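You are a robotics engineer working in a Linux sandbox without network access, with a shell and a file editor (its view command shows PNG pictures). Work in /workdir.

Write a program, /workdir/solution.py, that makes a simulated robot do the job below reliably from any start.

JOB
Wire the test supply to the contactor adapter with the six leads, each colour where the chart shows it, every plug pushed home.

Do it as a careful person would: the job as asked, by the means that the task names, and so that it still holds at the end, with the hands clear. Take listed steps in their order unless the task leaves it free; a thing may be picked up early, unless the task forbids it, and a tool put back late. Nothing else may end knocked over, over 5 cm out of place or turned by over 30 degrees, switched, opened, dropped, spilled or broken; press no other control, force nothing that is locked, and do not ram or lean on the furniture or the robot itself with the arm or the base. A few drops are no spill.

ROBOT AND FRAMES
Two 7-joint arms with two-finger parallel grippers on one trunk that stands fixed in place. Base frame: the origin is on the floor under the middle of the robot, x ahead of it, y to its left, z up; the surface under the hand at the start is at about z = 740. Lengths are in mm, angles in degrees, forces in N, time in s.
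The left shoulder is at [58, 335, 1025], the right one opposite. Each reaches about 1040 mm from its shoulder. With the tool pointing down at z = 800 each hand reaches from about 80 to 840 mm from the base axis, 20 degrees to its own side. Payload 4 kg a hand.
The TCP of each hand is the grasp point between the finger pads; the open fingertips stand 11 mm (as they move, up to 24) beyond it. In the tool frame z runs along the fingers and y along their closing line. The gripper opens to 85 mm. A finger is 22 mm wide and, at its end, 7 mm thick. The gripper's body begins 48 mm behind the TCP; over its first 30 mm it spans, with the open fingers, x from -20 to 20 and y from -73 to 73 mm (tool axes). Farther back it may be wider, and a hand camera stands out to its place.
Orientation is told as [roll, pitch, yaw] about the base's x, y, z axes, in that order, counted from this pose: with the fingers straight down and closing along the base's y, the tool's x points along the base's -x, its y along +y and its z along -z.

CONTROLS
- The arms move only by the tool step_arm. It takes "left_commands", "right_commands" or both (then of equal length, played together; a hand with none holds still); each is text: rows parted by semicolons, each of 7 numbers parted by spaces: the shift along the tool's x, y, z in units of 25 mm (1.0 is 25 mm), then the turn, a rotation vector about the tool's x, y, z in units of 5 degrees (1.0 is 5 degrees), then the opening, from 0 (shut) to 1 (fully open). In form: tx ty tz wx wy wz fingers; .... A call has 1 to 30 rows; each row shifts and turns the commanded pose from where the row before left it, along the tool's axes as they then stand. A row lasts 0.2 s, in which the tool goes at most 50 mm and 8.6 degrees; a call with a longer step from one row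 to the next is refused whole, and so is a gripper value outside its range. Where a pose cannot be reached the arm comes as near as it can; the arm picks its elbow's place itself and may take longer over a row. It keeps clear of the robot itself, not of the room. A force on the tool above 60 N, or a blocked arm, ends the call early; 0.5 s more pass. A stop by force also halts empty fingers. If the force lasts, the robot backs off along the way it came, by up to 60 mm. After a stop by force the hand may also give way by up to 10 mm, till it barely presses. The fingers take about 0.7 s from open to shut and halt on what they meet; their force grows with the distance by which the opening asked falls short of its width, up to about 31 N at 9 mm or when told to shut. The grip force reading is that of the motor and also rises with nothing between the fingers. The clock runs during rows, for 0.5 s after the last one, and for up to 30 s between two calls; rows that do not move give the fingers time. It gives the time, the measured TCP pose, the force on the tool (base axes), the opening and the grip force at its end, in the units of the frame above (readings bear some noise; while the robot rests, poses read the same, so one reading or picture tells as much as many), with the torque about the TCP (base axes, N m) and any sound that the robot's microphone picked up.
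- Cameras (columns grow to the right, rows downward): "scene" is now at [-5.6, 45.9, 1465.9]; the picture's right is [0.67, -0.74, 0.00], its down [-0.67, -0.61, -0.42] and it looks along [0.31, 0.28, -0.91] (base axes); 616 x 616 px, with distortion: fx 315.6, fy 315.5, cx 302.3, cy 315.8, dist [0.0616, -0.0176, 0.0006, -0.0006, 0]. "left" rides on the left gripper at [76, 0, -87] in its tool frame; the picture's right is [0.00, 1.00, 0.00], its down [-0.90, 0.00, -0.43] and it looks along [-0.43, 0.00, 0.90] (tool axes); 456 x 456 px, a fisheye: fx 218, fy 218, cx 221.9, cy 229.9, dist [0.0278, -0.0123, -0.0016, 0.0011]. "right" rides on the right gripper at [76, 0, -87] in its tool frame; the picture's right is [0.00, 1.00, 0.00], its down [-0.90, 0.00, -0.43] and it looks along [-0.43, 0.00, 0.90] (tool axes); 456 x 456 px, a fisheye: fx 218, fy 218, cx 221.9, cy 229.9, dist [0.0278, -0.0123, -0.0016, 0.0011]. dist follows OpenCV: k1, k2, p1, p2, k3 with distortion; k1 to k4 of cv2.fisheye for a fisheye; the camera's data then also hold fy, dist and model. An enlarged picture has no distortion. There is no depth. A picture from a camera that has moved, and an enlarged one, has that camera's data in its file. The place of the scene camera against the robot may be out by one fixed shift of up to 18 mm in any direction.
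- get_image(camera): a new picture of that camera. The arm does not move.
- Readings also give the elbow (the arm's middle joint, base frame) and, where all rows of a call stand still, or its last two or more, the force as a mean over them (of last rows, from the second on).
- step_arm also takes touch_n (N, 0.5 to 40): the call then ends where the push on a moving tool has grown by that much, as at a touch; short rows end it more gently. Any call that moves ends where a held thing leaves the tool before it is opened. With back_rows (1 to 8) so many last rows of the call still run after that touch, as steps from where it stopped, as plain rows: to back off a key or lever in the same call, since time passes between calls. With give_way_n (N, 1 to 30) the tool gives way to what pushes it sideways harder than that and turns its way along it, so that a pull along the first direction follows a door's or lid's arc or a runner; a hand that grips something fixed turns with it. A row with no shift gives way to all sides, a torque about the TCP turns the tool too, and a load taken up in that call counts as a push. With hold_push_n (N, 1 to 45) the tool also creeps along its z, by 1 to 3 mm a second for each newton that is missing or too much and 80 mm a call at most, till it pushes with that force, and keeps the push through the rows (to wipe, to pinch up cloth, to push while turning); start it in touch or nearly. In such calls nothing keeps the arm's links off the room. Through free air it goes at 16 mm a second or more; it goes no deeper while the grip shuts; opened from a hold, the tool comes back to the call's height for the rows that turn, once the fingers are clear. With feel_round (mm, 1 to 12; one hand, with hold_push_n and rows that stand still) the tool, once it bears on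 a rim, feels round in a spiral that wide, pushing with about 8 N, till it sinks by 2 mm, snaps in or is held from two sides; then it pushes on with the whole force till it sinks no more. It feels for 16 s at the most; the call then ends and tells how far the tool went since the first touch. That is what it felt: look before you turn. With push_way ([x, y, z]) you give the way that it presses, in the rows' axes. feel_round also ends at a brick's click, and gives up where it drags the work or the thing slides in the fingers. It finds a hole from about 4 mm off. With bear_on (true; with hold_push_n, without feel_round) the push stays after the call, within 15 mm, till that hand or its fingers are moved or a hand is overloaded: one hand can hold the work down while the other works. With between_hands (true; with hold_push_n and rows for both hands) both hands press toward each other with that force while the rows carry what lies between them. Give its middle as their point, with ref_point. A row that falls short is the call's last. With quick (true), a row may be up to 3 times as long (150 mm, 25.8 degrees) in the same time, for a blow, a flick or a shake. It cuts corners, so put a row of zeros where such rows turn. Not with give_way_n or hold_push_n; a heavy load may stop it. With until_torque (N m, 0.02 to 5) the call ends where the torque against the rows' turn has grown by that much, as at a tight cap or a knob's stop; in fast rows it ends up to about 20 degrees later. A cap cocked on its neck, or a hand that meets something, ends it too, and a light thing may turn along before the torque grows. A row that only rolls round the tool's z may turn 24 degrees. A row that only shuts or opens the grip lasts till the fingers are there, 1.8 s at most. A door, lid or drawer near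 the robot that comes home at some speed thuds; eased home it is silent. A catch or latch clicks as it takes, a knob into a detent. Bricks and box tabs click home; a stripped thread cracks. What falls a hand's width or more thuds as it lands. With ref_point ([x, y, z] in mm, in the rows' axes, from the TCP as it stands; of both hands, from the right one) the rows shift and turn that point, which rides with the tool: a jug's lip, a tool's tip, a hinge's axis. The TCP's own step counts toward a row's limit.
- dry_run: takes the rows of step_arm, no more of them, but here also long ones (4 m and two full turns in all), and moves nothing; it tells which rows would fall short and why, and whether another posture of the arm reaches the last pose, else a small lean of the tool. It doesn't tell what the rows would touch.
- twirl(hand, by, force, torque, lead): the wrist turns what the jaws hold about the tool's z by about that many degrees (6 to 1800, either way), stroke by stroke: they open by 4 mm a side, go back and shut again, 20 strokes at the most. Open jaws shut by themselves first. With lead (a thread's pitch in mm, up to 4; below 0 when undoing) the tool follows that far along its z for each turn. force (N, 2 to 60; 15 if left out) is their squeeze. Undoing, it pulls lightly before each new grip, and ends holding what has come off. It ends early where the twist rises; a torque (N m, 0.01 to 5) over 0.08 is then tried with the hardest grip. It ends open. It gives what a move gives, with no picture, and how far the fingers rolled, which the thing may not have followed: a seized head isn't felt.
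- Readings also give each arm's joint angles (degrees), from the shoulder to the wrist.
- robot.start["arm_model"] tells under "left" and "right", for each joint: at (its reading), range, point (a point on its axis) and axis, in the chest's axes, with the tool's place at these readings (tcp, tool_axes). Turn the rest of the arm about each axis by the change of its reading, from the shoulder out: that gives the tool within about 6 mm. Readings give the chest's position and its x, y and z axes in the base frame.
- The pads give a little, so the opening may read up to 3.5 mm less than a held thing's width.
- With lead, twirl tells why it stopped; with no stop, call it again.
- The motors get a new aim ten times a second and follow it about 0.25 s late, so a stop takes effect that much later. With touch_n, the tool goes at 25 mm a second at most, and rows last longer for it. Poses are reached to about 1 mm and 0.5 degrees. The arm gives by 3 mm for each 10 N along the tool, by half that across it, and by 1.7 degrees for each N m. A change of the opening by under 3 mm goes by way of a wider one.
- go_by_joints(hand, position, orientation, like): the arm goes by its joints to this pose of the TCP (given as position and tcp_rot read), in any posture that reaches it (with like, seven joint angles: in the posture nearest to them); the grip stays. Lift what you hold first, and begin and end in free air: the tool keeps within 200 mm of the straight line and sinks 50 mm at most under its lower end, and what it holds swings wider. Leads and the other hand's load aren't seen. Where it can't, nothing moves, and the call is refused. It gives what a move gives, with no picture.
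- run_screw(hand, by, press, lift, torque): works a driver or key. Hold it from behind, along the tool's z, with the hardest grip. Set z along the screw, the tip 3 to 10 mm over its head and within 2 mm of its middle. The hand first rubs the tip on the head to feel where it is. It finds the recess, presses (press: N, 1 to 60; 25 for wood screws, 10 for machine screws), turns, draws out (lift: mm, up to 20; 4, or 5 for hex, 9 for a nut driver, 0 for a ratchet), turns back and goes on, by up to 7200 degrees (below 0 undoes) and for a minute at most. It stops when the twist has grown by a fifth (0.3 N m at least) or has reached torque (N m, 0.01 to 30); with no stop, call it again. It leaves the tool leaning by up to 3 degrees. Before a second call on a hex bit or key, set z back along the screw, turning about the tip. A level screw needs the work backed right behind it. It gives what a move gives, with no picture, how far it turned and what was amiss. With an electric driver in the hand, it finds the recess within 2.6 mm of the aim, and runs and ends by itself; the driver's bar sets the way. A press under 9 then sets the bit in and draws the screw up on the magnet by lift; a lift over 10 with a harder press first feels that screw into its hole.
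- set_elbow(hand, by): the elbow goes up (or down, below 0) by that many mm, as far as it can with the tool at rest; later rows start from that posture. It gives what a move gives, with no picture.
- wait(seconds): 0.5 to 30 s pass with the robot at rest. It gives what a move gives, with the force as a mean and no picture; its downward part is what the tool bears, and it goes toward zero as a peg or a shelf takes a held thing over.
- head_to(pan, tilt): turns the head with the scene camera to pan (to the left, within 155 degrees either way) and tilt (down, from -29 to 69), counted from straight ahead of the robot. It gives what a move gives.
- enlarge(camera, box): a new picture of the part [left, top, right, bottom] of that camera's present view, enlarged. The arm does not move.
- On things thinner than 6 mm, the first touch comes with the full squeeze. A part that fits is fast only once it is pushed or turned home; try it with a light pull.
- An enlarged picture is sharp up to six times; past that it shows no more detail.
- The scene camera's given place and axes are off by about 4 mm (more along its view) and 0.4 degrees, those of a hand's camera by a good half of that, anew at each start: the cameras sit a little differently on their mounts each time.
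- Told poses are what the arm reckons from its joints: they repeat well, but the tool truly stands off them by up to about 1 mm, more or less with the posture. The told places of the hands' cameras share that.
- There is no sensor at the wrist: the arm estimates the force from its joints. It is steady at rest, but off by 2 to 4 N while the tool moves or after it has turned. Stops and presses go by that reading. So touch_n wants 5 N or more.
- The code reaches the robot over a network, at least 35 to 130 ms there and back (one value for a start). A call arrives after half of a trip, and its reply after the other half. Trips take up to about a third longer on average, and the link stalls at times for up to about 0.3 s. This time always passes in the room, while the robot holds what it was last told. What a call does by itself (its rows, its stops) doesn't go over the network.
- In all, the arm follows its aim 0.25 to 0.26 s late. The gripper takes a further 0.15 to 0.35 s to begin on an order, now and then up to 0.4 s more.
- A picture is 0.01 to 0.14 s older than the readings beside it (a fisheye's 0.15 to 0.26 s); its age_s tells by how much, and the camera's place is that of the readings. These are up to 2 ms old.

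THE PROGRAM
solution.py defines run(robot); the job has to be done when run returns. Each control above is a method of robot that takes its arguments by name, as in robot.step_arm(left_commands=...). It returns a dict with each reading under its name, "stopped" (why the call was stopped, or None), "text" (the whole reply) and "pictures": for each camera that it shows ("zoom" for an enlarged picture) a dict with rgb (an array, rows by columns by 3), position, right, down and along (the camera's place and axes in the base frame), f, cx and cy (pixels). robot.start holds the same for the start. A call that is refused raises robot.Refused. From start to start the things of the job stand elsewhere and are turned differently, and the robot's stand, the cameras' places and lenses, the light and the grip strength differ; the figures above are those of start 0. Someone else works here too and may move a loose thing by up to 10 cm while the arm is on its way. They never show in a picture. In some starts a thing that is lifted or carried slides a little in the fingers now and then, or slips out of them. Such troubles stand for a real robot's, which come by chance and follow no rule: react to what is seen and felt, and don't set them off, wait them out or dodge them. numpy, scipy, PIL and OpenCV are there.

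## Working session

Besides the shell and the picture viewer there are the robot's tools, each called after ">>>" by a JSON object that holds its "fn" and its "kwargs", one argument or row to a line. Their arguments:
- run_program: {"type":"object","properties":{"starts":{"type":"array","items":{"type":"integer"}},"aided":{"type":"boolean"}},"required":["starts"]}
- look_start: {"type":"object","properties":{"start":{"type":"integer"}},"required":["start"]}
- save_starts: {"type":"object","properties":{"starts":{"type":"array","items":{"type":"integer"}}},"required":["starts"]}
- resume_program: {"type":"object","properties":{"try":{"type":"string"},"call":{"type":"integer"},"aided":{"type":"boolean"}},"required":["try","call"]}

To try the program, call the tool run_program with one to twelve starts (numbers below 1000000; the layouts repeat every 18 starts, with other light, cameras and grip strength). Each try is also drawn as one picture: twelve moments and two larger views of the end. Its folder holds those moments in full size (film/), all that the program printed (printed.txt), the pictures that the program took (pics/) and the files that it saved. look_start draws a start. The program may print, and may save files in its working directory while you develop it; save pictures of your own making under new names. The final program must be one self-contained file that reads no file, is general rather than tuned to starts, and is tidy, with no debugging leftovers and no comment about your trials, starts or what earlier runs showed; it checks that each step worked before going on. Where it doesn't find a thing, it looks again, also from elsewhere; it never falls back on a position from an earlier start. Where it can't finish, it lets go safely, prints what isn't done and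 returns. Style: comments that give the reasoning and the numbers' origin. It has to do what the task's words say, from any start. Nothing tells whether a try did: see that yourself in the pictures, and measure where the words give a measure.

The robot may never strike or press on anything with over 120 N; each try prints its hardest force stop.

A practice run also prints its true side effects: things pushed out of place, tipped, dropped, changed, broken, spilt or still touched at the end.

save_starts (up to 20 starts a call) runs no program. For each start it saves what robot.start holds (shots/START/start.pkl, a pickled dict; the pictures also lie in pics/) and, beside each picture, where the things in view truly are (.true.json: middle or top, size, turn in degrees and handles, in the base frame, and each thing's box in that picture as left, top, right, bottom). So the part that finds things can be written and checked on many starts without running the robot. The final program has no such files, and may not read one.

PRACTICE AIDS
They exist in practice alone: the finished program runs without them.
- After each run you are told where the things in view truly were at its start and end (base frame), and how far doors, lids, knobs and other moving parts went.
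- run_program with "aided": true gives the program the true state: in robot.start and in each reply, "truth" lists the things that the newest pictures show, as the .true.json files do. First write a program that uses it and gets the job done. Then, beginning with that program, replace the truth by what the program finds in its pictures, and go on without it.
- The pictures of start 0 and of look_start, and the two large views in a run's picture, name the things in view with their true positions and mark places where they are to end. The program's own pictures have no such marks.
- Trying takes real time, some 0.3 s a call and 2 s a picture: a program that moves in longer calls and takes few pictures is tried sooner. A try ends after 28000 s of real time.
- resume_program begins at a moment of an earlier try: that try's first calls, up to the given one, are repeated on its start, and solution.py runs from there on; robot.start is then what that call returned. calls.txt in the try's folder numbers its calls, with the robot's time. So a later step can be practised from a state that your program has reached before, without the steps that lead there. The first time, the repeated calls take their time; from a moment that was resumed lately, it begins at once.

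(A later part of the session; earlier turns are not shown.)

```bash
cd /workdir && wc -l src/p*.py && cat dev/mk.sh dev/full.py dev/few.py dev/mocks.sh dev/tr.sh
```

```text
   60 src/p0_head.py
  223 src/p1_arm.py
  299 src/p2_body.py
  163 src/p3_view.py
  156 src/p4_box.py
  251 src/p5_plug.py
  105 src/p6_plan.py
  557 src/p7_job.py
   10 src/p8_run.py
 1824 total
#!/bin/bash
# dev build: parts + spy + experiment
cd /workdir; cat src/p*.py dev/spy.py "$@" > solution.py; python3 -m py_compile solution.py
_run=run
def run(robot):
    global print
    import builtins,traceback
    spy=Spy(robot,False); globals()['SPY']=spy
    def say(*a,**k):
        if 'file' in k: return builtins.print(*a,**k)
        builtins.print(f'#{spy.n}',*a); builtins.print('>>>',*a,file=spy.f,flush=True)
    print=say
    def logged(name,show):
        f=globals()[name]
        def g(*a,**k):
            r=f(*a,**k)
            with np.printoptions(precision=2,suppress=True): spy.say('      '+name+' '+show(r,*a),False)
            return r
        globals()[name]=g
    def tru(c,p):
        T=[np.array(t['centre']) for t in spy.plugs(c)]
        return f' off {min((p.at(29)-t for t in T),key=np.linalg.norm).round(1)}' if T else ''
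    logged('find_hanging_plug',lambda r,v,c,e,reach:f'{c} {r[0].middle.round(1)} ax {r[0].axis} merit {r[1]:.2f} vs expected {(r[0].middle-e).round(1)}'+tru(c,r[0]))
    logged('find_held_plug',lambda r,v,c,e:f'{c} {r[0].middle.round(1)} ax {r[0].axis} merit {r[1]:.2f} vs expected {(r[0].middle-e.middle).round(1)}'+tru(c,r[0]))
    logged('find_lying_plugs',lambda r,v,c,*a:c+' '+'; '.join(f'{p.middle.round(1)} hd {heading_of(p.axis):.0f} cl {p.clutter:.2f}'+tru(c,p) for p in r))
    logged('fit_panel',lambda r,v,p,reach:f'{r[0].middle.round(1)} hd {r[0].heading:.1f} rings {r[1]:.1f} moved {(r[0].middle-p.middle).round(1)}')
    logged('plug_rise',lambda r,v,c,s:f'{c} {r}')
    _wire=Job.wire
    def wire(s,c):
        spy.say(f'===== {c}',False); _wire(s,c); spy.save()
    Job.wire=wire
    try: MAIN(spy)
    except Exception: print(traceback.format_exc()[-1500:])
    finally: spy.save()
def MAIN(robot):
    _run(robot)
MISHAPS=5
#!/bin/bash
cd /workdir; export OMP_NUM_THREADS=1 OPENBLAS_NUM_THREADS=1
(timeout 570 python3 dev/mock.py "list($1)[::2]" $2 > tmp/m1.txt 2>&1 &  timeout 570 python3 dev/mock.py "list($1)[1::2]" $2 > tmp/m2.txt 2>&1; wait); cat tmp/m1.txt tmp/m2.txt | uniq | sed 's/<wire//g; s/catch_free_plug/cfp/g; s/move_both/mb/g' | tr -d "'" | cut -c1-360
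#!/bin/bash
# tr.sh RUN [q]
f=$(ls /workdir/runs/$1*/trace.txt | head -1)
if [ "$2" = q ]; then sed 's/step_ //; s/find_//; s/_plug//' $f | grep -v enlar | cut -c1-260; else sed 's/ q\[[^]]*\]//g; s/step_ //; s/find_//; s/_plug//' $f | grep -v enlar | cut -c1-190; fi
```

```bash
cd /workdir && cat src/p0_head.py src/p1_arm.py src/p2_body.py
```

```text
"""Wire the test supply to the contactor adapter with six banana leads.

The plugs lie flat and the sockets face up, so each lead is handled like this:
one hand lifts it by a plug until the other plug hangs pin down, the second hand
takes that plug out of the air, the hands swap heights and the first hand takes
its own plug anew in the same way.  Both plugs are then upright and in hand, and
each is steered into its socket with that hand's camera and pushed home.

Lengths are in mm, angles in degrees and forces in N unless a name says otherwise.
"""
import functools
import itertools

import cv2
import numpy as np
from scipy import ndimage, optimize
from scipy.spatial.transform import Rotation

HANDS = ("left", "right")
OTHER = {"left": "right", "right": "left"}
SIDE = {"left": 1, "right": -1}
UP = np.array([0.0, 0.0, 1.0])
TABLE_Z = 740.0


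class Trouble(Exception):
    """A step did not work; the message says which."""


class NoWay(Trouble):
    """A move was not begun, since the arm has no free way to its goal."""


def unit(v):
    v = np.asarray(v, float)
    return v / np.linalg.norm(v, axis=-1, keepdims=True)


def level(heading):
    """The level unit vector with this heading."""
    a = np.radians(heading)
    return np.stack([np.cos(a), np.sin(a), np.zeros_like(a)], -1)


def heading_of(v):
    return np.degrees(np.arctan2(v[1], v[0]))


def wrapped(angle):
    return (angle + 180.0) % 360.0 - 180.0


def turn(axis, radians):
    """Rotation matrices about one axis, for one angle or an array of them."""
    x, y, z = axis
    k = np.array([[0, -z, y], [z, 0, -x], [-y, x, 0]], float)
    a = np.asarray(radians, float)[..., None, None]
    return np.eye(3) + np.sin(a) * k + (1 - np.cos(a)) * (k @ k)


# --------------------------------------------------------------------------- hand and arm

# A hand's pose is [x, y, z, heading, tilt]: the place of GRIP, the way that the side
# without the camera faces, and how far the fingers lean that way from straight down.
# The closing line is always level.
FINGERS_DOWN = np.diag([-1.0, 1.0, -1.0])
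GRIP = np.array([0.0, 0.0, 14.0])   # tool frame: 10 mm short of the nearly shut fingertips
PAD_END, PAD_HALF = 24.0, 11.0      # fingertip beyond the TCP, and half a finger's width
FULL_OPEN = 85.0
AJAR = 23.0                         # 5 mm clear of a plug on each side, and still slim
STRAIN_LIMIT = 8.0                  # in the units of Arm.strain: a joint about 4 degrees from its stop


def pose(place, heading, tilt):
    return np.array([*place, heading, tilt], float)


def shifted(hand_pose, by):
    return hand_pose + np.array([*by, 0.0, 0.0])


def tool_axes(hand_pose):
    heading, tilt = np.radians(hand_pose[..., 3]), np.radians(hand_pose[..., 4])
    return turn(UP, heading) @ turn((0, 1, 0), -tilt) @ FINGERS_DOWN


def tcp_of(hand_pose):
    return hand_pose[..., :3] - tool_axes(hand_pose) @ GRIP


def _hand_balls():
    """Balls (x, y, z, radius; tool frame) that fill the hand at 22 mm opening, from its outline."""
    balls = []
    for side in (-1, 1):
        for x in (-7, 7):
            balls += [(x, side * 14, z, 4) for z in (20, 12)]                      # fingertip
            balls += [(x * 0.6, side * 17, z, 7) for z in (6, -6)]                 # finger
            balls += [(x, side * y, z, 7)                                          # outer link
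                      for y, z in zip(np.linspace(37, 59, 6), np.linspace(-20, -64, 6))]
            balls += [(x * 1.6, side * 19, z, 9) for z in (-20, -36, -52)]         # inner link
        balls += [(0, side * 45, -75, 20), (0, side * 20, -70, 22),                # palm
                  (55, side * 25, -145, 24), (-47, side * 8, -96, 16)]             # wrist bulge, back box
    balls += [(80, 0, -100, 21), (52, 0, -115, 12), (-47, 0, -114, 18)]            # camera, its stalk
    balls += [(0, 0, z, 42) for z in range(-120, -300, -35)]
    return np.array(balls, float)


HAND_BALLS = _hand_balls()


def hand_balls(tcp, axes):
    """The hand's balls in the base frame, for one tool pose or an array of them."""
    centres = tcp[..., None, :] + HAND_BALLS[:, :3] @ np.swapaxes(axes, -1, -2)
    return np.concatenate([centres, np.broadcast_to(HAND_BALLS[:, 3:], (*centres.shape[:-1], 1))], -1)


def gap_between(a, b):
    """The smallest gap between two sets of balls."""
    apart = np.sqrt(sum((a[..., :, None, k] - b[..., None, :, k]) ** 2 for k in range(3)))
    return (apart - a[..., :, None, 3] - b[..., None, :, 3]).min((-1, -2))


def rod(a, b, radius, count):
    """Balls along a link."""
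    centres = a[..., None, :] + (b - a)[..., None, :] * np.linspace(0, 1, count)[:, None]
    return np.concatenate([centres, np.full((*centres.shape[:-1], 1), float(radius))], -1)


class Arm:
    """Kinematics of one arm (joint angles in radians), to foresee joint limits and clearances."""

    def __init__(self, model, chest):
        self.at = np.radians(model["at"])
        self.low, self.high = np.radians(model["range"]).T
        self.points = np.array(model["point"]) + chest
        self.axes = unit(model["axis"])
        self.tcp = np.array(model["tcp"]) + chest
        self.tool = Rotation.from_matrix(np.array(model["tool_axes"]).T).as_matrix()
        # With all joints at zero the arm stands straight up and its axes alternate z, y, z, ...
        tcp, tool, points, axes = (v[0] for v in self.forward(np.zeros((1, 7))))
        self.sense = np.sign(axes[np.arange(7), [2, 1, 2, 1, 2, 1, 2]])
        self.shoulder, self.tool_at_zero = points[1], tool
        self.upper, self.fore, self.hand = np.diff([points[1, 2], points[3, 2], points[5, 2], tcp[2]])
        # The mast with the head stands midway between the shoulders.
        self.mast = np.vstack([rod(chest - 290 * UP, chest + 400 * UP, 40, 18), [*(chest + 470 * UP), 90]])

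    def forward(self, q):
        """TCP, tool axes, and each joint's point and axis, for rows of joint angles."""
        spin = np.broadcast_to(np.eye(3), (len(q), 3, 3))
        shift = np.zeros((len(q), 3))
        points, axes = [], []
        for j in range(7):
            points.append(spin @ self.points[j] + shift)
            axes.append(spin @ self.axes[j])
            spin = spin @ turn(self.axes[j], q[:, j] - self.at[j])
            shift = points[-1] - spin @ self.points[j]
        return spin @ self.tcp + shift, spin @ self.tool, np.stack(points, 1), np.stack(axes, 1)

    def jacobian(self, tcp, _, points, axes):
        """For each joint, how it shifts (in hand lengths) and turns the tool."""
        return np.concatenate([np.cross(axes, tcp[:, None] - points) / self.hand, axes], 2)

    def follow(self, q, hand_pose, rounds=3):
        """Bring postures to a nearby pose with the least joint motion, as the robot does in rows.

        Gives the new postures and how far (about mm) each falls short.
        """
        place, axes_wanted, free = tcp_of(hand_pose), tool_axes(hand_pose), np.ones(q.shape)
        for done in range(rounds + 1):
            tcp, tool, points, axes = self.forward(q)
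            error = np.hstack([(place - tcp) / self.hand,
                               Rotation.from_matrix(axes_wanted @ tool.transpose(0, 2, 1)).as_rotvec()])
            if done == rounds:
                return q, np.linalg.norm(error, axis=1) * self.hand
            jac = self.jacobian(tcp, tool, points, axes) * free[..., None]   # a joint at its stop drops out
            step = jac @ np.linalg.solve(jac.transpose(0, 2, 1) @ jac + 1e-3 * np.eye(6), error[..., None])
            q = np.clip(q + step[..., 0], self.low, self.high)
            free = (q > self.low) & (q < self.high)

    def postures(self, hand_pose):
        """Postures within the joint limits for a pose: the elbow swung to either side, shoulder
        and wrist bent forward.  Small link offsets are left out (a few degrees)."""
        tool = tool_axes(hand_pose)
        reach = tcp_of(hand_pose) - self.hand * tool[:, 2] - self.shoulder
        far = np.linalg.norm(reach)
        bend = (far ** 2 - self.upper ** 2 - self.fore ** 2) / (2 * self.upper * self.fore)
        if abs(bend) >= 1:
            return np.zeros((0, 7))
        along = reach / far
        aside = unit(np.cross(UP, along))
        swing = np.radians(np.arange(-60, 61, 10.0))[:, None]
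        foot = (far ** 2 + self.upper ** 2 - self.fore ** 2) / (2 * far)
        elbow = foot * along + np.sqrt(self.upper ** 2 - foot ** 2) * (
            np.cos(swing) * np.cross(along, aside) + np.sin(swing) * aside)
        a = np.zeros((len(elbow), 7))
        a[:, 0], a[:, 1] = np.arctan2(elbow[:, 1], elbow[:, 0]), np.arccos(elbow[:, 2] / self.upper)
        frame = turn(UP, a[:, 0]) @ turn((0, 1, 0), a[:, 1])
        fore = np.einsum("nij,ni->nj", frame, reach - elbow)
        a[:, 2], a[:, 3] = np.arctan2(fore[:, 1], fore[:, 0]), np.arccos(bend)
        frame = frame @ turn(UP, a[:, 2]) @ turn((0, 1, 0), a[:, 3])
        m = frame.transpose(0, 2, 1) @ tool @ self.tool_at_zero.T
        a[:, 4], a[:, 5] = np.arctan2(m[:, 1, 2], m[:, 0, 2]), np.arccos(np.clip(m[:, 2, 2], -1, 1))
        a[:, 6] = np.arctan2(m[:, 2, 1], -m[:, 2, 0])
        q = np.radians(wrapped(np.degrees(a * self.sense)))
        return q[((q > self.low) & (q < self.high)).all(1)]

    def easy_postures(self, hand_pose, roll=0):
        """The postures within STRAIN_LIMIT; with roll = 1 or -1, those with the hand rolled that way."""
        q = self.postures(hand_pose)
        return q[(self.strain(q) < STRAIN_LIMIT) & (self.roll(q) * roll >= 0)]

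    @staticmethod
    def roll(q):
        """How far the hand is rolled against the upper arm."""
        return q[..., 4] + q[..., 6]

    def elbow_swings(self, q, hand_pose):
        """The postures met by swinging the elbow either way with the hand at rest: (steps, 2, joints)."""
        q, ways, chain = np.vstack([q, q]), None, []
        for _ in range(22):
            q, _ = self.follow(q, hand_pose)
            chain.append(q)
            idle = np.linalg.svd(self.jacobian(*self.forward(q)))[0][..., -1]
            ways = idle * ([[1], [-1]] if ways is None else np.sign(np.sum(idle * ways, 1))[:, None])
            q = np.clip(q + 0.14 * ways, self.low, self.high)
        return np.array(chain)

    def easiest(self, hand_pose, roll=0):
        """The mean strain of the three easiest postures for a pose, since the elbow drifts and
        needs leeway, and the arm's balls in the easiest."""
        q = self.easy_postures(hand_pose, roll)
        if len(q) < 3:
            return 50.0, hand_balls(tcp_of(hand_pose), tool_axes(hand_pose))
        strain = self.strain(q)
        return np.sort(strain)[:3].mean(), self.balls(q[[strain.argmin()]])[0]

    def balls(self, q):
        """Balls that fill the whole arm; its links are about 92 mm thick."""
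        tcp, tool, points, _ = self.forward(q)
        return np.concatenate([rod(points[:, 1] - 280 * UP, points[:, 1], 52, 6),
                               rod(points[:, 1], points[:, 3], 58, 9),
                               rod(points[:, 3], points[:, 5], 52, 8), hand_balls(tcp, tool)], 1)

    def strain(self, q):
        """How awkward postures are: under 1 is easy, over STRAIN_LIMIT the arm may fall short."""
        _, _, points, _ = self.forward(q)
        degrees = np.degrees(q)
        spare = np.degrees(np.minimum(q - self.low, self.high - q))
        links = np.concatenate([rod(points[:, 1], points[:, 3], 58, 6),
                                rod(points[:, 3], points[:, 5], 52, 6)], 1)

        def near(value, wanted):
            return np.maximum(0, 1 - value / wanted) ** 2

        along = unit(points[:, 5] - points[:, 1])
        elbow = points[:, 3] - points[:, 1]
        elbow_aside = np.sum(unit(elbow - along * np.sum(elbow * along, 1)[:, None])
                             * unit(np.cross(UP, along)), 1)
        return (near(spare, np.array([25, 20, 25, 11, 25, 16, 25])) @ [12, 12, 12, 12, 12, 12, 1.5]
                + 12 * near(degrees[:, 3], 45)                       # elbow stretched
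                + 4 * near(degrees[:, 5], 30)                        # wrist straight or bent back
                + 1.5 * near(degrees[:, 1], 10)                      # shoulder likewise
                + 12 * near(gap_between(links, self.mast), 70)
                + 0.8 * elbow_aside ** 2)

    def stray(self, start, end):
        """How far the tool leaves the straight line when the joints go evenly between two postures."""
        way = self.forward(np.linspace(start, end, 20))[0]
        return np.linalg.norm(way - np.linspace(way[0], way[-1], 20), axis=1).max()

    def track(self, q, path):
        """Follow a path of poses from each posture; gives for each step the postures and the worst
        strain so far."""
        trail, strains = [], []
        for hand_pose in path:
            before = q
            q, short = self.follow(q, hand_pose)
            whip = np.degrees(np.abs(q - before).max(1))     # a joint races near a singular posture
            strains.append(self.strain(q) + 4 * short + (np.maximum(0, whip - 14) / 9) ** 2)
            trail.append(q)
        return np.array(trail), np.maximum.accumulate(strains)


# --------------------------------------------------------------------------- moving and looking

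STRAY = 150.0        # how far off the straight line a move by joints may go; the robot refuses over 200


def change_between(a, b):
    change = b - a
    change[..., 3] = wrapped(change[..., 3])
    return change


def path_through(poses):
    """Straight moves through poses (of one hand or both), in steps of at most 30 mm and 6 degrees."""
    path = [poses[0]]
    for goal in poses[1:]:
        change = change_between(path[-1], goal)
        count = int(np.ceil(max(np.linalg.norm(change[..., :3], axis=-1).max() / 30,
                                np.linalg.norm(change[..., 3:], axis=-1).max() / 6, 1)))
        path += list(np.linspace(path[-1], path[-1] + change, count + 1)[1:])


def crowding(gaps):
    """The cost of coming nearer to the robot's other parts than at first; 8 mm of gap is the limit."""
    cost = 12 * np.maximum(0, 1 - gaps / 45) ** 2
    return cost.max(0) - cost[0]


class Body:
    """The robot: keeps its last readings, the pose that each hand was told to take, and what it holds."""

    def __init__(self, robot):
        self.robot, self.reading = robot, robot.start
        chest = np.array(robot.start["chest position"])
        self.arms = {hand: Arm(robot.start["arm_model"][hand], chest) for hand in HANDS}
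        self.opening = {hand: min(FULL_OPEN, self.width(hand)) for hand in HANDS}
        self.holds = {}          # hand: how it holds a plug
        self.sounds = []
        self.room_gap = lambda hand, balls: (balls[..., 2] - balls[..., 3] - TABLE_Z).min(-1)
        self.aim, self.told, self.lenses, self.mounts, self.mount_errors = {}, {}, {}, {}, {}
        for camera in ("scene", *HANDS):
            picture = robot.start["pictures"].get(camera) or robot.get_image(camera=camera)["pictures"][camera]
            self.lenses[camera] = View(picture)
        for hand in HANDS:
            self.count_from_here(hand)
            lens, (tcp, axes) = self.lenses[hand], self.tool(hand)
            self.mounts[hand] = ((lens.place - tcp) @ axes, axes.T @ lens.axes)
            self.mount_errors[hand] = mount_error(lens, tcp, axes)

    # Readings

    def tool(self, hand):
        spin = Rotation.from_euler("xyz", self.reading[hand + "_tcp_rot"], degrees=True)
        return np.array(self.reading[hand + "_position"]), spin.as_matrix() @ FINGERS_DOWN

    def pose(self, hand):
        tcp, axes = self.tool(hand)
        heading = heading_of(axes[:, 1]) - 90
        return pose(tcp + axes @ GRIP, heading, np.degrees(np.arctan2(axes[:, 2] @ level(heading), -axes[2, 2])))

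    def joints(self, hand):
        return np.radians([self.reading[hand + "_joint angles"]])

    def width(self, hand):
        return self.reading[hand + "_gripper_width"]

    def has_plug(self, hand):
        """A plug's body is 13 mm thick and may read 3.5 mm less; sleeve and cable are under 8 mm."""
        return 9 < self.width(hand) < 15.5

    def note(self, reading):
        self.reading = reading
        self.sounds += [line for line in reading["text"].split("\n") if line.startswith("heard")]

    def count_from_here(self, hand):
        self.aim[hand], self.told[hand] = self.pose(hand), self.tool(hand)

    def check_holds(self):
        lost = [hand for hand in self.holds if not self.has_plug(hand)]
        for hand in lost:
            self.let_go(hand)
        if lost:
            raise Trouble(f"the plug slipped out of the {lost[0]} hand")

    # Moves

    def play(self, rows, **options):
        """Send rows of [shift in mm, turn in degrees] with each hand's present opening."""
        commands = {hand + "_commands": ";".join(
            " ".join(f"{v:.5f}" for v in (*row[:3] / 25, *row[3:] / 5, self.opening[hand] / FULL_OPEN))
            for row in rows[hand]) for hand in rows}
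        try:
            self.note(self.robot.step_arm(**commands, **options))
        except self.robot.Refused as refusal:
            for hand in rows:
                self.count_from_here(hand)
            raise NoWay(f"a move was refused: {refusal}") from None

    def set_fingers(self, hand, opening):
        self.opening[hand] = opening
        self.play({hand: np.zeros((1, 6))})

    def grip(self, hand, how):
        self.set_fingers(hand, 0)
        if not self.has_plug(hand):
            width = self.width(hand)
            self.let_go(hand)
            raise Trouble(f"the {hand} hand shut to {width} mm instead of on a plug")
        self.holds[hand] = how

    def let_go(self, hand, opening=AJAR):
        self.holds.pop(hand, None)
        self.set_fingers(hand, opening)

    def glide(self, goals, seconds=0.2, ease=0.0, rest=0, **options):
        """Move one or both hands straight to their goals; tells whether nothing stopped the move.

        With ease = 1 the speed rises and falls as one smooth wave, which hardly sets a hanging
        plug swinging once the move lasts two of its periods (1.1 s each).
        """
        changes = {hand: change_between(self.aim[hand], goal) for hand, goal in goals.items()}
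        # A row may go 50 mm and turn 8.6 degrees; the first also makes up for any error in the told pose.
        least = max(max(np.linalg.norm(c[:3]) / 45, np.linalg.norm(c[3:]) / 7.8) for c in changes.values())
        count = int(max(1, np.ceil(least * (1 + ease)), round(seconds / 0.2)))
        if count + rest > 30:                                        # too long for one call
            halfway = {hand: self.aim[hand] + change / 2 for hand, change in changes.items()}
            return (self.glide(halfway, seconds / 2, ease, **options)
                    and self.glide(goals, seconds / 2, ease, rest, **options))
        share = np.linspace(0, 1, count + 1)
        share -= ease * np.sin(2 * np.pi * share) / (2 * np.pi)
        rows = {}
        for hand, change in changes.items():
            way = self.aim[hand] + change * share[:, None]
            places, axes = tcp_of(way), tool_axes(way)
            places[0], axes[0] = self.told[hand]
            shifts = np.einsum("nij,ni->nj", axes[:-1], np.diff(places, axis=0))
            turns = Rotation.from_matrix(axes[:-1].transpose(0, 2, 1) @ axes[1:]).as_rotvec(degrees=True)
            rows[hand] = np.vstack([np.hstack([shifts, turns]), np.zeros((rest, 6))])
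            self.aim[hand], self.told[hand] = way[-1], (places[-1], axes[-1])
        self.play(rows, **options)
        stopped, short = self.reading["stopped"], "as far as the arm can" in self.reading["text"]
        if stopped or short:
            for hand in goals:
                self.count_from_here(hand)
        self.check_holds()
        if stopped and "touch_n" not in options:
            raise Trouble(f"a move was {stopped}")
        if short and not stopped and any(np.abs(change_between(self.aim[h], goals[h])).max() > 4 for h in goals):
            raise Trouble("an arm fell short of its goal")
        return not stopped

    def nudge(self, hand, by, seconds=0.2, **options):
        return self.glide({hand: shifted(self.aim[hand], by)}, seconds, **options)

    def cost_of(self, moves, **postures):
        """Rehearse straight moves, each {hand: goal}: the worst strain plus the cost of coming near
        anything.  It starts from the present postures, or from each of those given for one hand."""
        poses = [np.array([self.aim[hand] for hand in HANDS])]
        for goals in moves:
            poses.append(np.array([goals.get(hand, last) for hand, last in zip(HANDS, poses[-1])]))
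        paths, cost, balls = path_through(poses), 0.0, {}
        for k, (hand, arm) in enumerate(self.arms.items()):
            q = postures.get(hand, self.joints(hand))
            balls[hand] = arm.balls(q)
            if any(hand in goals for goals in moves):
                trail, strain = arm.track(q, paths[:, k])
                balls[hand] = arm.balls(trail.reshape(-1, 7)).reshape(*trail.shape[:2], -1, 4)
                inherited = max(0, arm.strain(self.joints(hand))[0] - STRAIN_LIMIT / 2)     # no bar to moving on
                cost = cost + strain[-1] - inherited + self.cost_of_nearness(hand, balls[hand], arm.mast)
        return np.squeeze(cost + crowding(gap_between(*balls.values())))

    def cost_of_nearness(self, hand, balls, others):
        room = self.room_gap(hand, balls[..., 6:, :])         # the first six are the shoulder's fixed post
        wanted = np.minimum(room[0], room[-1].clip(2, 20))    # a move may begin or end close to the work
        return crowding(gap_between(balls, others)) + np.maximum(0, wanted - room.min(0)) / 2

    def others(self, hand):
        """Balls that fill the rest of the robot."""
        return np.vstack([self.arms[OTHER[hand]].balls(self.joints(OTHER[hand]))[0], self.arms[hand].mast])

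    def ways_to(self, hand, goal, then=(), roll=0, stray=STRAY):
        """Ways to a goal, the best first: (cost, posture there, straight moves or None for "by joints").

        The posture has to be easy for the straight moves `then`, and must be reached without coming
        near anything or going more than `stray` off the straight line.
        """
        arm, here, now, others = self.arms[hand], self.aim[hand], self.joints(hand), self.others(hand)
        halfway = here + change_between(here, goal) / 2
        # The hand may turn either way round, and may stand up meanwhile, which asks least of the arm's reach.
        routes = [[goal]] + [[pose(halfway[:3], halfway[3] + more, tilt), goal]
                             for more, tilt in ((0, 0), (180, 0), (180, halfway[4]))]
        q = np.vstack([arm.track(now, path_through([here, *route]))[0][-1] for route in routes]
                      + [arm.easy_postures(goal, roll)])
        routes += [None] * (len(q) - len(routes))
        q, _ = arm.follow(q, goal, 6)
        trail, strain = arm.track(q, path_through([goal, *then]))
        cost = strain[-1] + STRAIN_LIMIT * (arm.roll(q) * roll < 0)
        effort = (3 if hand in self.holds else 1) + 0.3 * np.abs(q - now).max(1)
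        effort[:4] = 0, 0.3, 1.2, 1.2
        left, checked = set(range(len(q))), set()
        while left:          # clearances take long to reckon, so only those of the best so far are
            i = min(left, key=lambda k: cost[k] + effort[k] + 100 * (cost[k] >= STRAIN_LIMIT))
            if i in checked:
                left.remove(i)
                yield cost[i], q[i], routes[i]
                continue
            checked.add(i)
            if routes[i]:
                cost[i] = max(cost[i], self.cost_of([{hand: p} for p in routes[i]]))
            else:
                cost[i] += (self.cost_of_nearness(hand, arm.balls(np.linspace(now[0], q[i], 24)), others)
                            + max(0, arm.stray(now[0], q[i]) - stray) / 5)
            cost[i] += crowding(gap_between(arm.balls(trail[:, i]), others))

    def by_joints(self, hand, goal, q):
        """Tells whether the robot took the move on.  A wide arc is cut into four."""
        arm, now = self.arms[hand], self.joints(hand)[0]
        way = np.linspace(now, q, 5 if arm.stray(now, q) > STRAY else 2)[1:]
        places, axes = arm.forward(way)[:2]
        places[-1], axes[-1] = tcp_of(goal), tool_axes(goal)
        for place, tool, posture in zip(places, axes, way):
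            orientation = Rotation.from_matrix(tool @ FINGERS_DOWN).as_euler("xyz", degrees=True)
            try:
                self.note(self.robot.go_by_joints(hand=hand, position=place.tolist(), orientation=orientation.tolist(),
                                                  like=np.degrees(posture).tolist()))
            except self.robot.Refused:
                return False
            self.count_from_here(hand)
            self.check_holds()
            if np.linalg.norm(self.tool(hand)[0] - place) > 5 or np.abs(self.tool(hand)[1] - tool).max() > 0.07:
                raise Trouble(f"the {hand} arm stopped on its way")
        self.aim[hand], self.told[hand] = goal, (places[-1], axes[-1])
        return True

    def reach(self, hand, goal, then=(), roll=0, stray=STRAY):
        """Go to a pose, straight or by joints, in a posture that suits the moves to follow."""
        start = self.reading
        for cost, q, route in self.ways_to(hand, goal, then, roll, stray):
            if cost >= STRAIN_LIMIT or self.reading is not start:        # half a move makes the other ways stale
                break
            if all(self.glide({hand: p}, ease=0.3) for p in route) if route else self.by_joints(hand, goal, q):
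                return
        raise NoWay(f"the {hand} arm has no free way to its goal")

    def swing_elbow(self, hand, moves):
        """With the hand at rest, put the elbow where straight moves are easiest, above all the first."""
        arm, here = self.arms[hand], self.aim[hand]
        chain = arm.elbow_swings(self.joints(hand), here)
        q = chain.reshape(-1, 7)
        gaps = gap_between(arm.balls(q), self.others(hand))
        on_the_way = (arm.strain(q) + np.maximum(0, min(45, gaps[0]) - gaps) / 4).reshape(-1, 2)
        whole = self.cost_of(moves, **{hand: q})
        after = (self.cost_of(moves[:1], **{hand: q}) + np.minimum(whole - whole.min(), 2 * STRAIN_LIMIT)) / 2
        cost = np.maximum.accumulate(on_the_way) / 2 + after.reshape(-1, 2) + 0.1 * np.arange(len(chain))[:, None]
        steps, way = np.unravel_index(cost.argmin(), cost.shape)
        if cost.min() < cost[0, 0] - 1:
            for step in [*range(5, steps - 1, 5), steps]:      # in short moves the hand stays within 10 mm
                self.by_joints(hand, here, chain[step, way])

    def prepare(self, *moves):
        """Make ready for straight moves, each {hand: goal}."""
        if self.cost_of(moves) > STRAIN_LIMIT / 2:
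            for hand in moves[0]:
                self.swing_elbow(hand, moves)
            if self.cost_of(moves[:1]) > 2 * STRAIN_LIMIT:
                raise NoWay("the arms have no free way to their goals")

    # Pictures

    def lens(self, camera):
        """The camera's whole view where it now stands (its picture is an old one)."""
        lens = self.lenses[camera]
        if camera in HANDS:
            (tcp, axes), (place, spin) = self.tool(camera), self.mounts[camera]
            lens.place, lens.axes = tcp + axes @ place, axes @ spin
        return lens

    def look_toward(self, pan):
        """Turn the head and take a wide picture."""
        self.note(self.robot.head_to(pan=float(pan), tilt=58.0))
        self.lenses["scene"] = View(self.robot.get_image(camera="scene")["pictures"]["scene"])
        return self.lenses["scene"]

    def zoom(self, camera, point, reach):
        """An enlarged picture of what lies within `reach` of a point."""
        lens = self.lens(camera)
        ray = unit(point - lens.place)
        side = unit(np.cross(lens.axes[:, 1], ray))
        rim = lens.pixels(point + reach * np.array([side, -side, np.cross(ray, side), -np.cross(ray, side)]))
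        size = lens.rgb.shape[0]
        half = np.clip(np.ptp(rim, axis=0).max() / 2, 0.08 * size, 0.35 * size)
        middle = np.clip((rim.min(0) + rim.max(0)) / 2, half, size - half)
        box = np.round([*(middle - half), *(middle + half)]).astype(int).tolist()
        view = View(self.robot.enlarge(camera=camera, box=box)["pictures"]["zoom"])
        if camera in HANDS:
            view.place += self.tool(camera)[1] @ self.mount_errors[camera]
        return view
```

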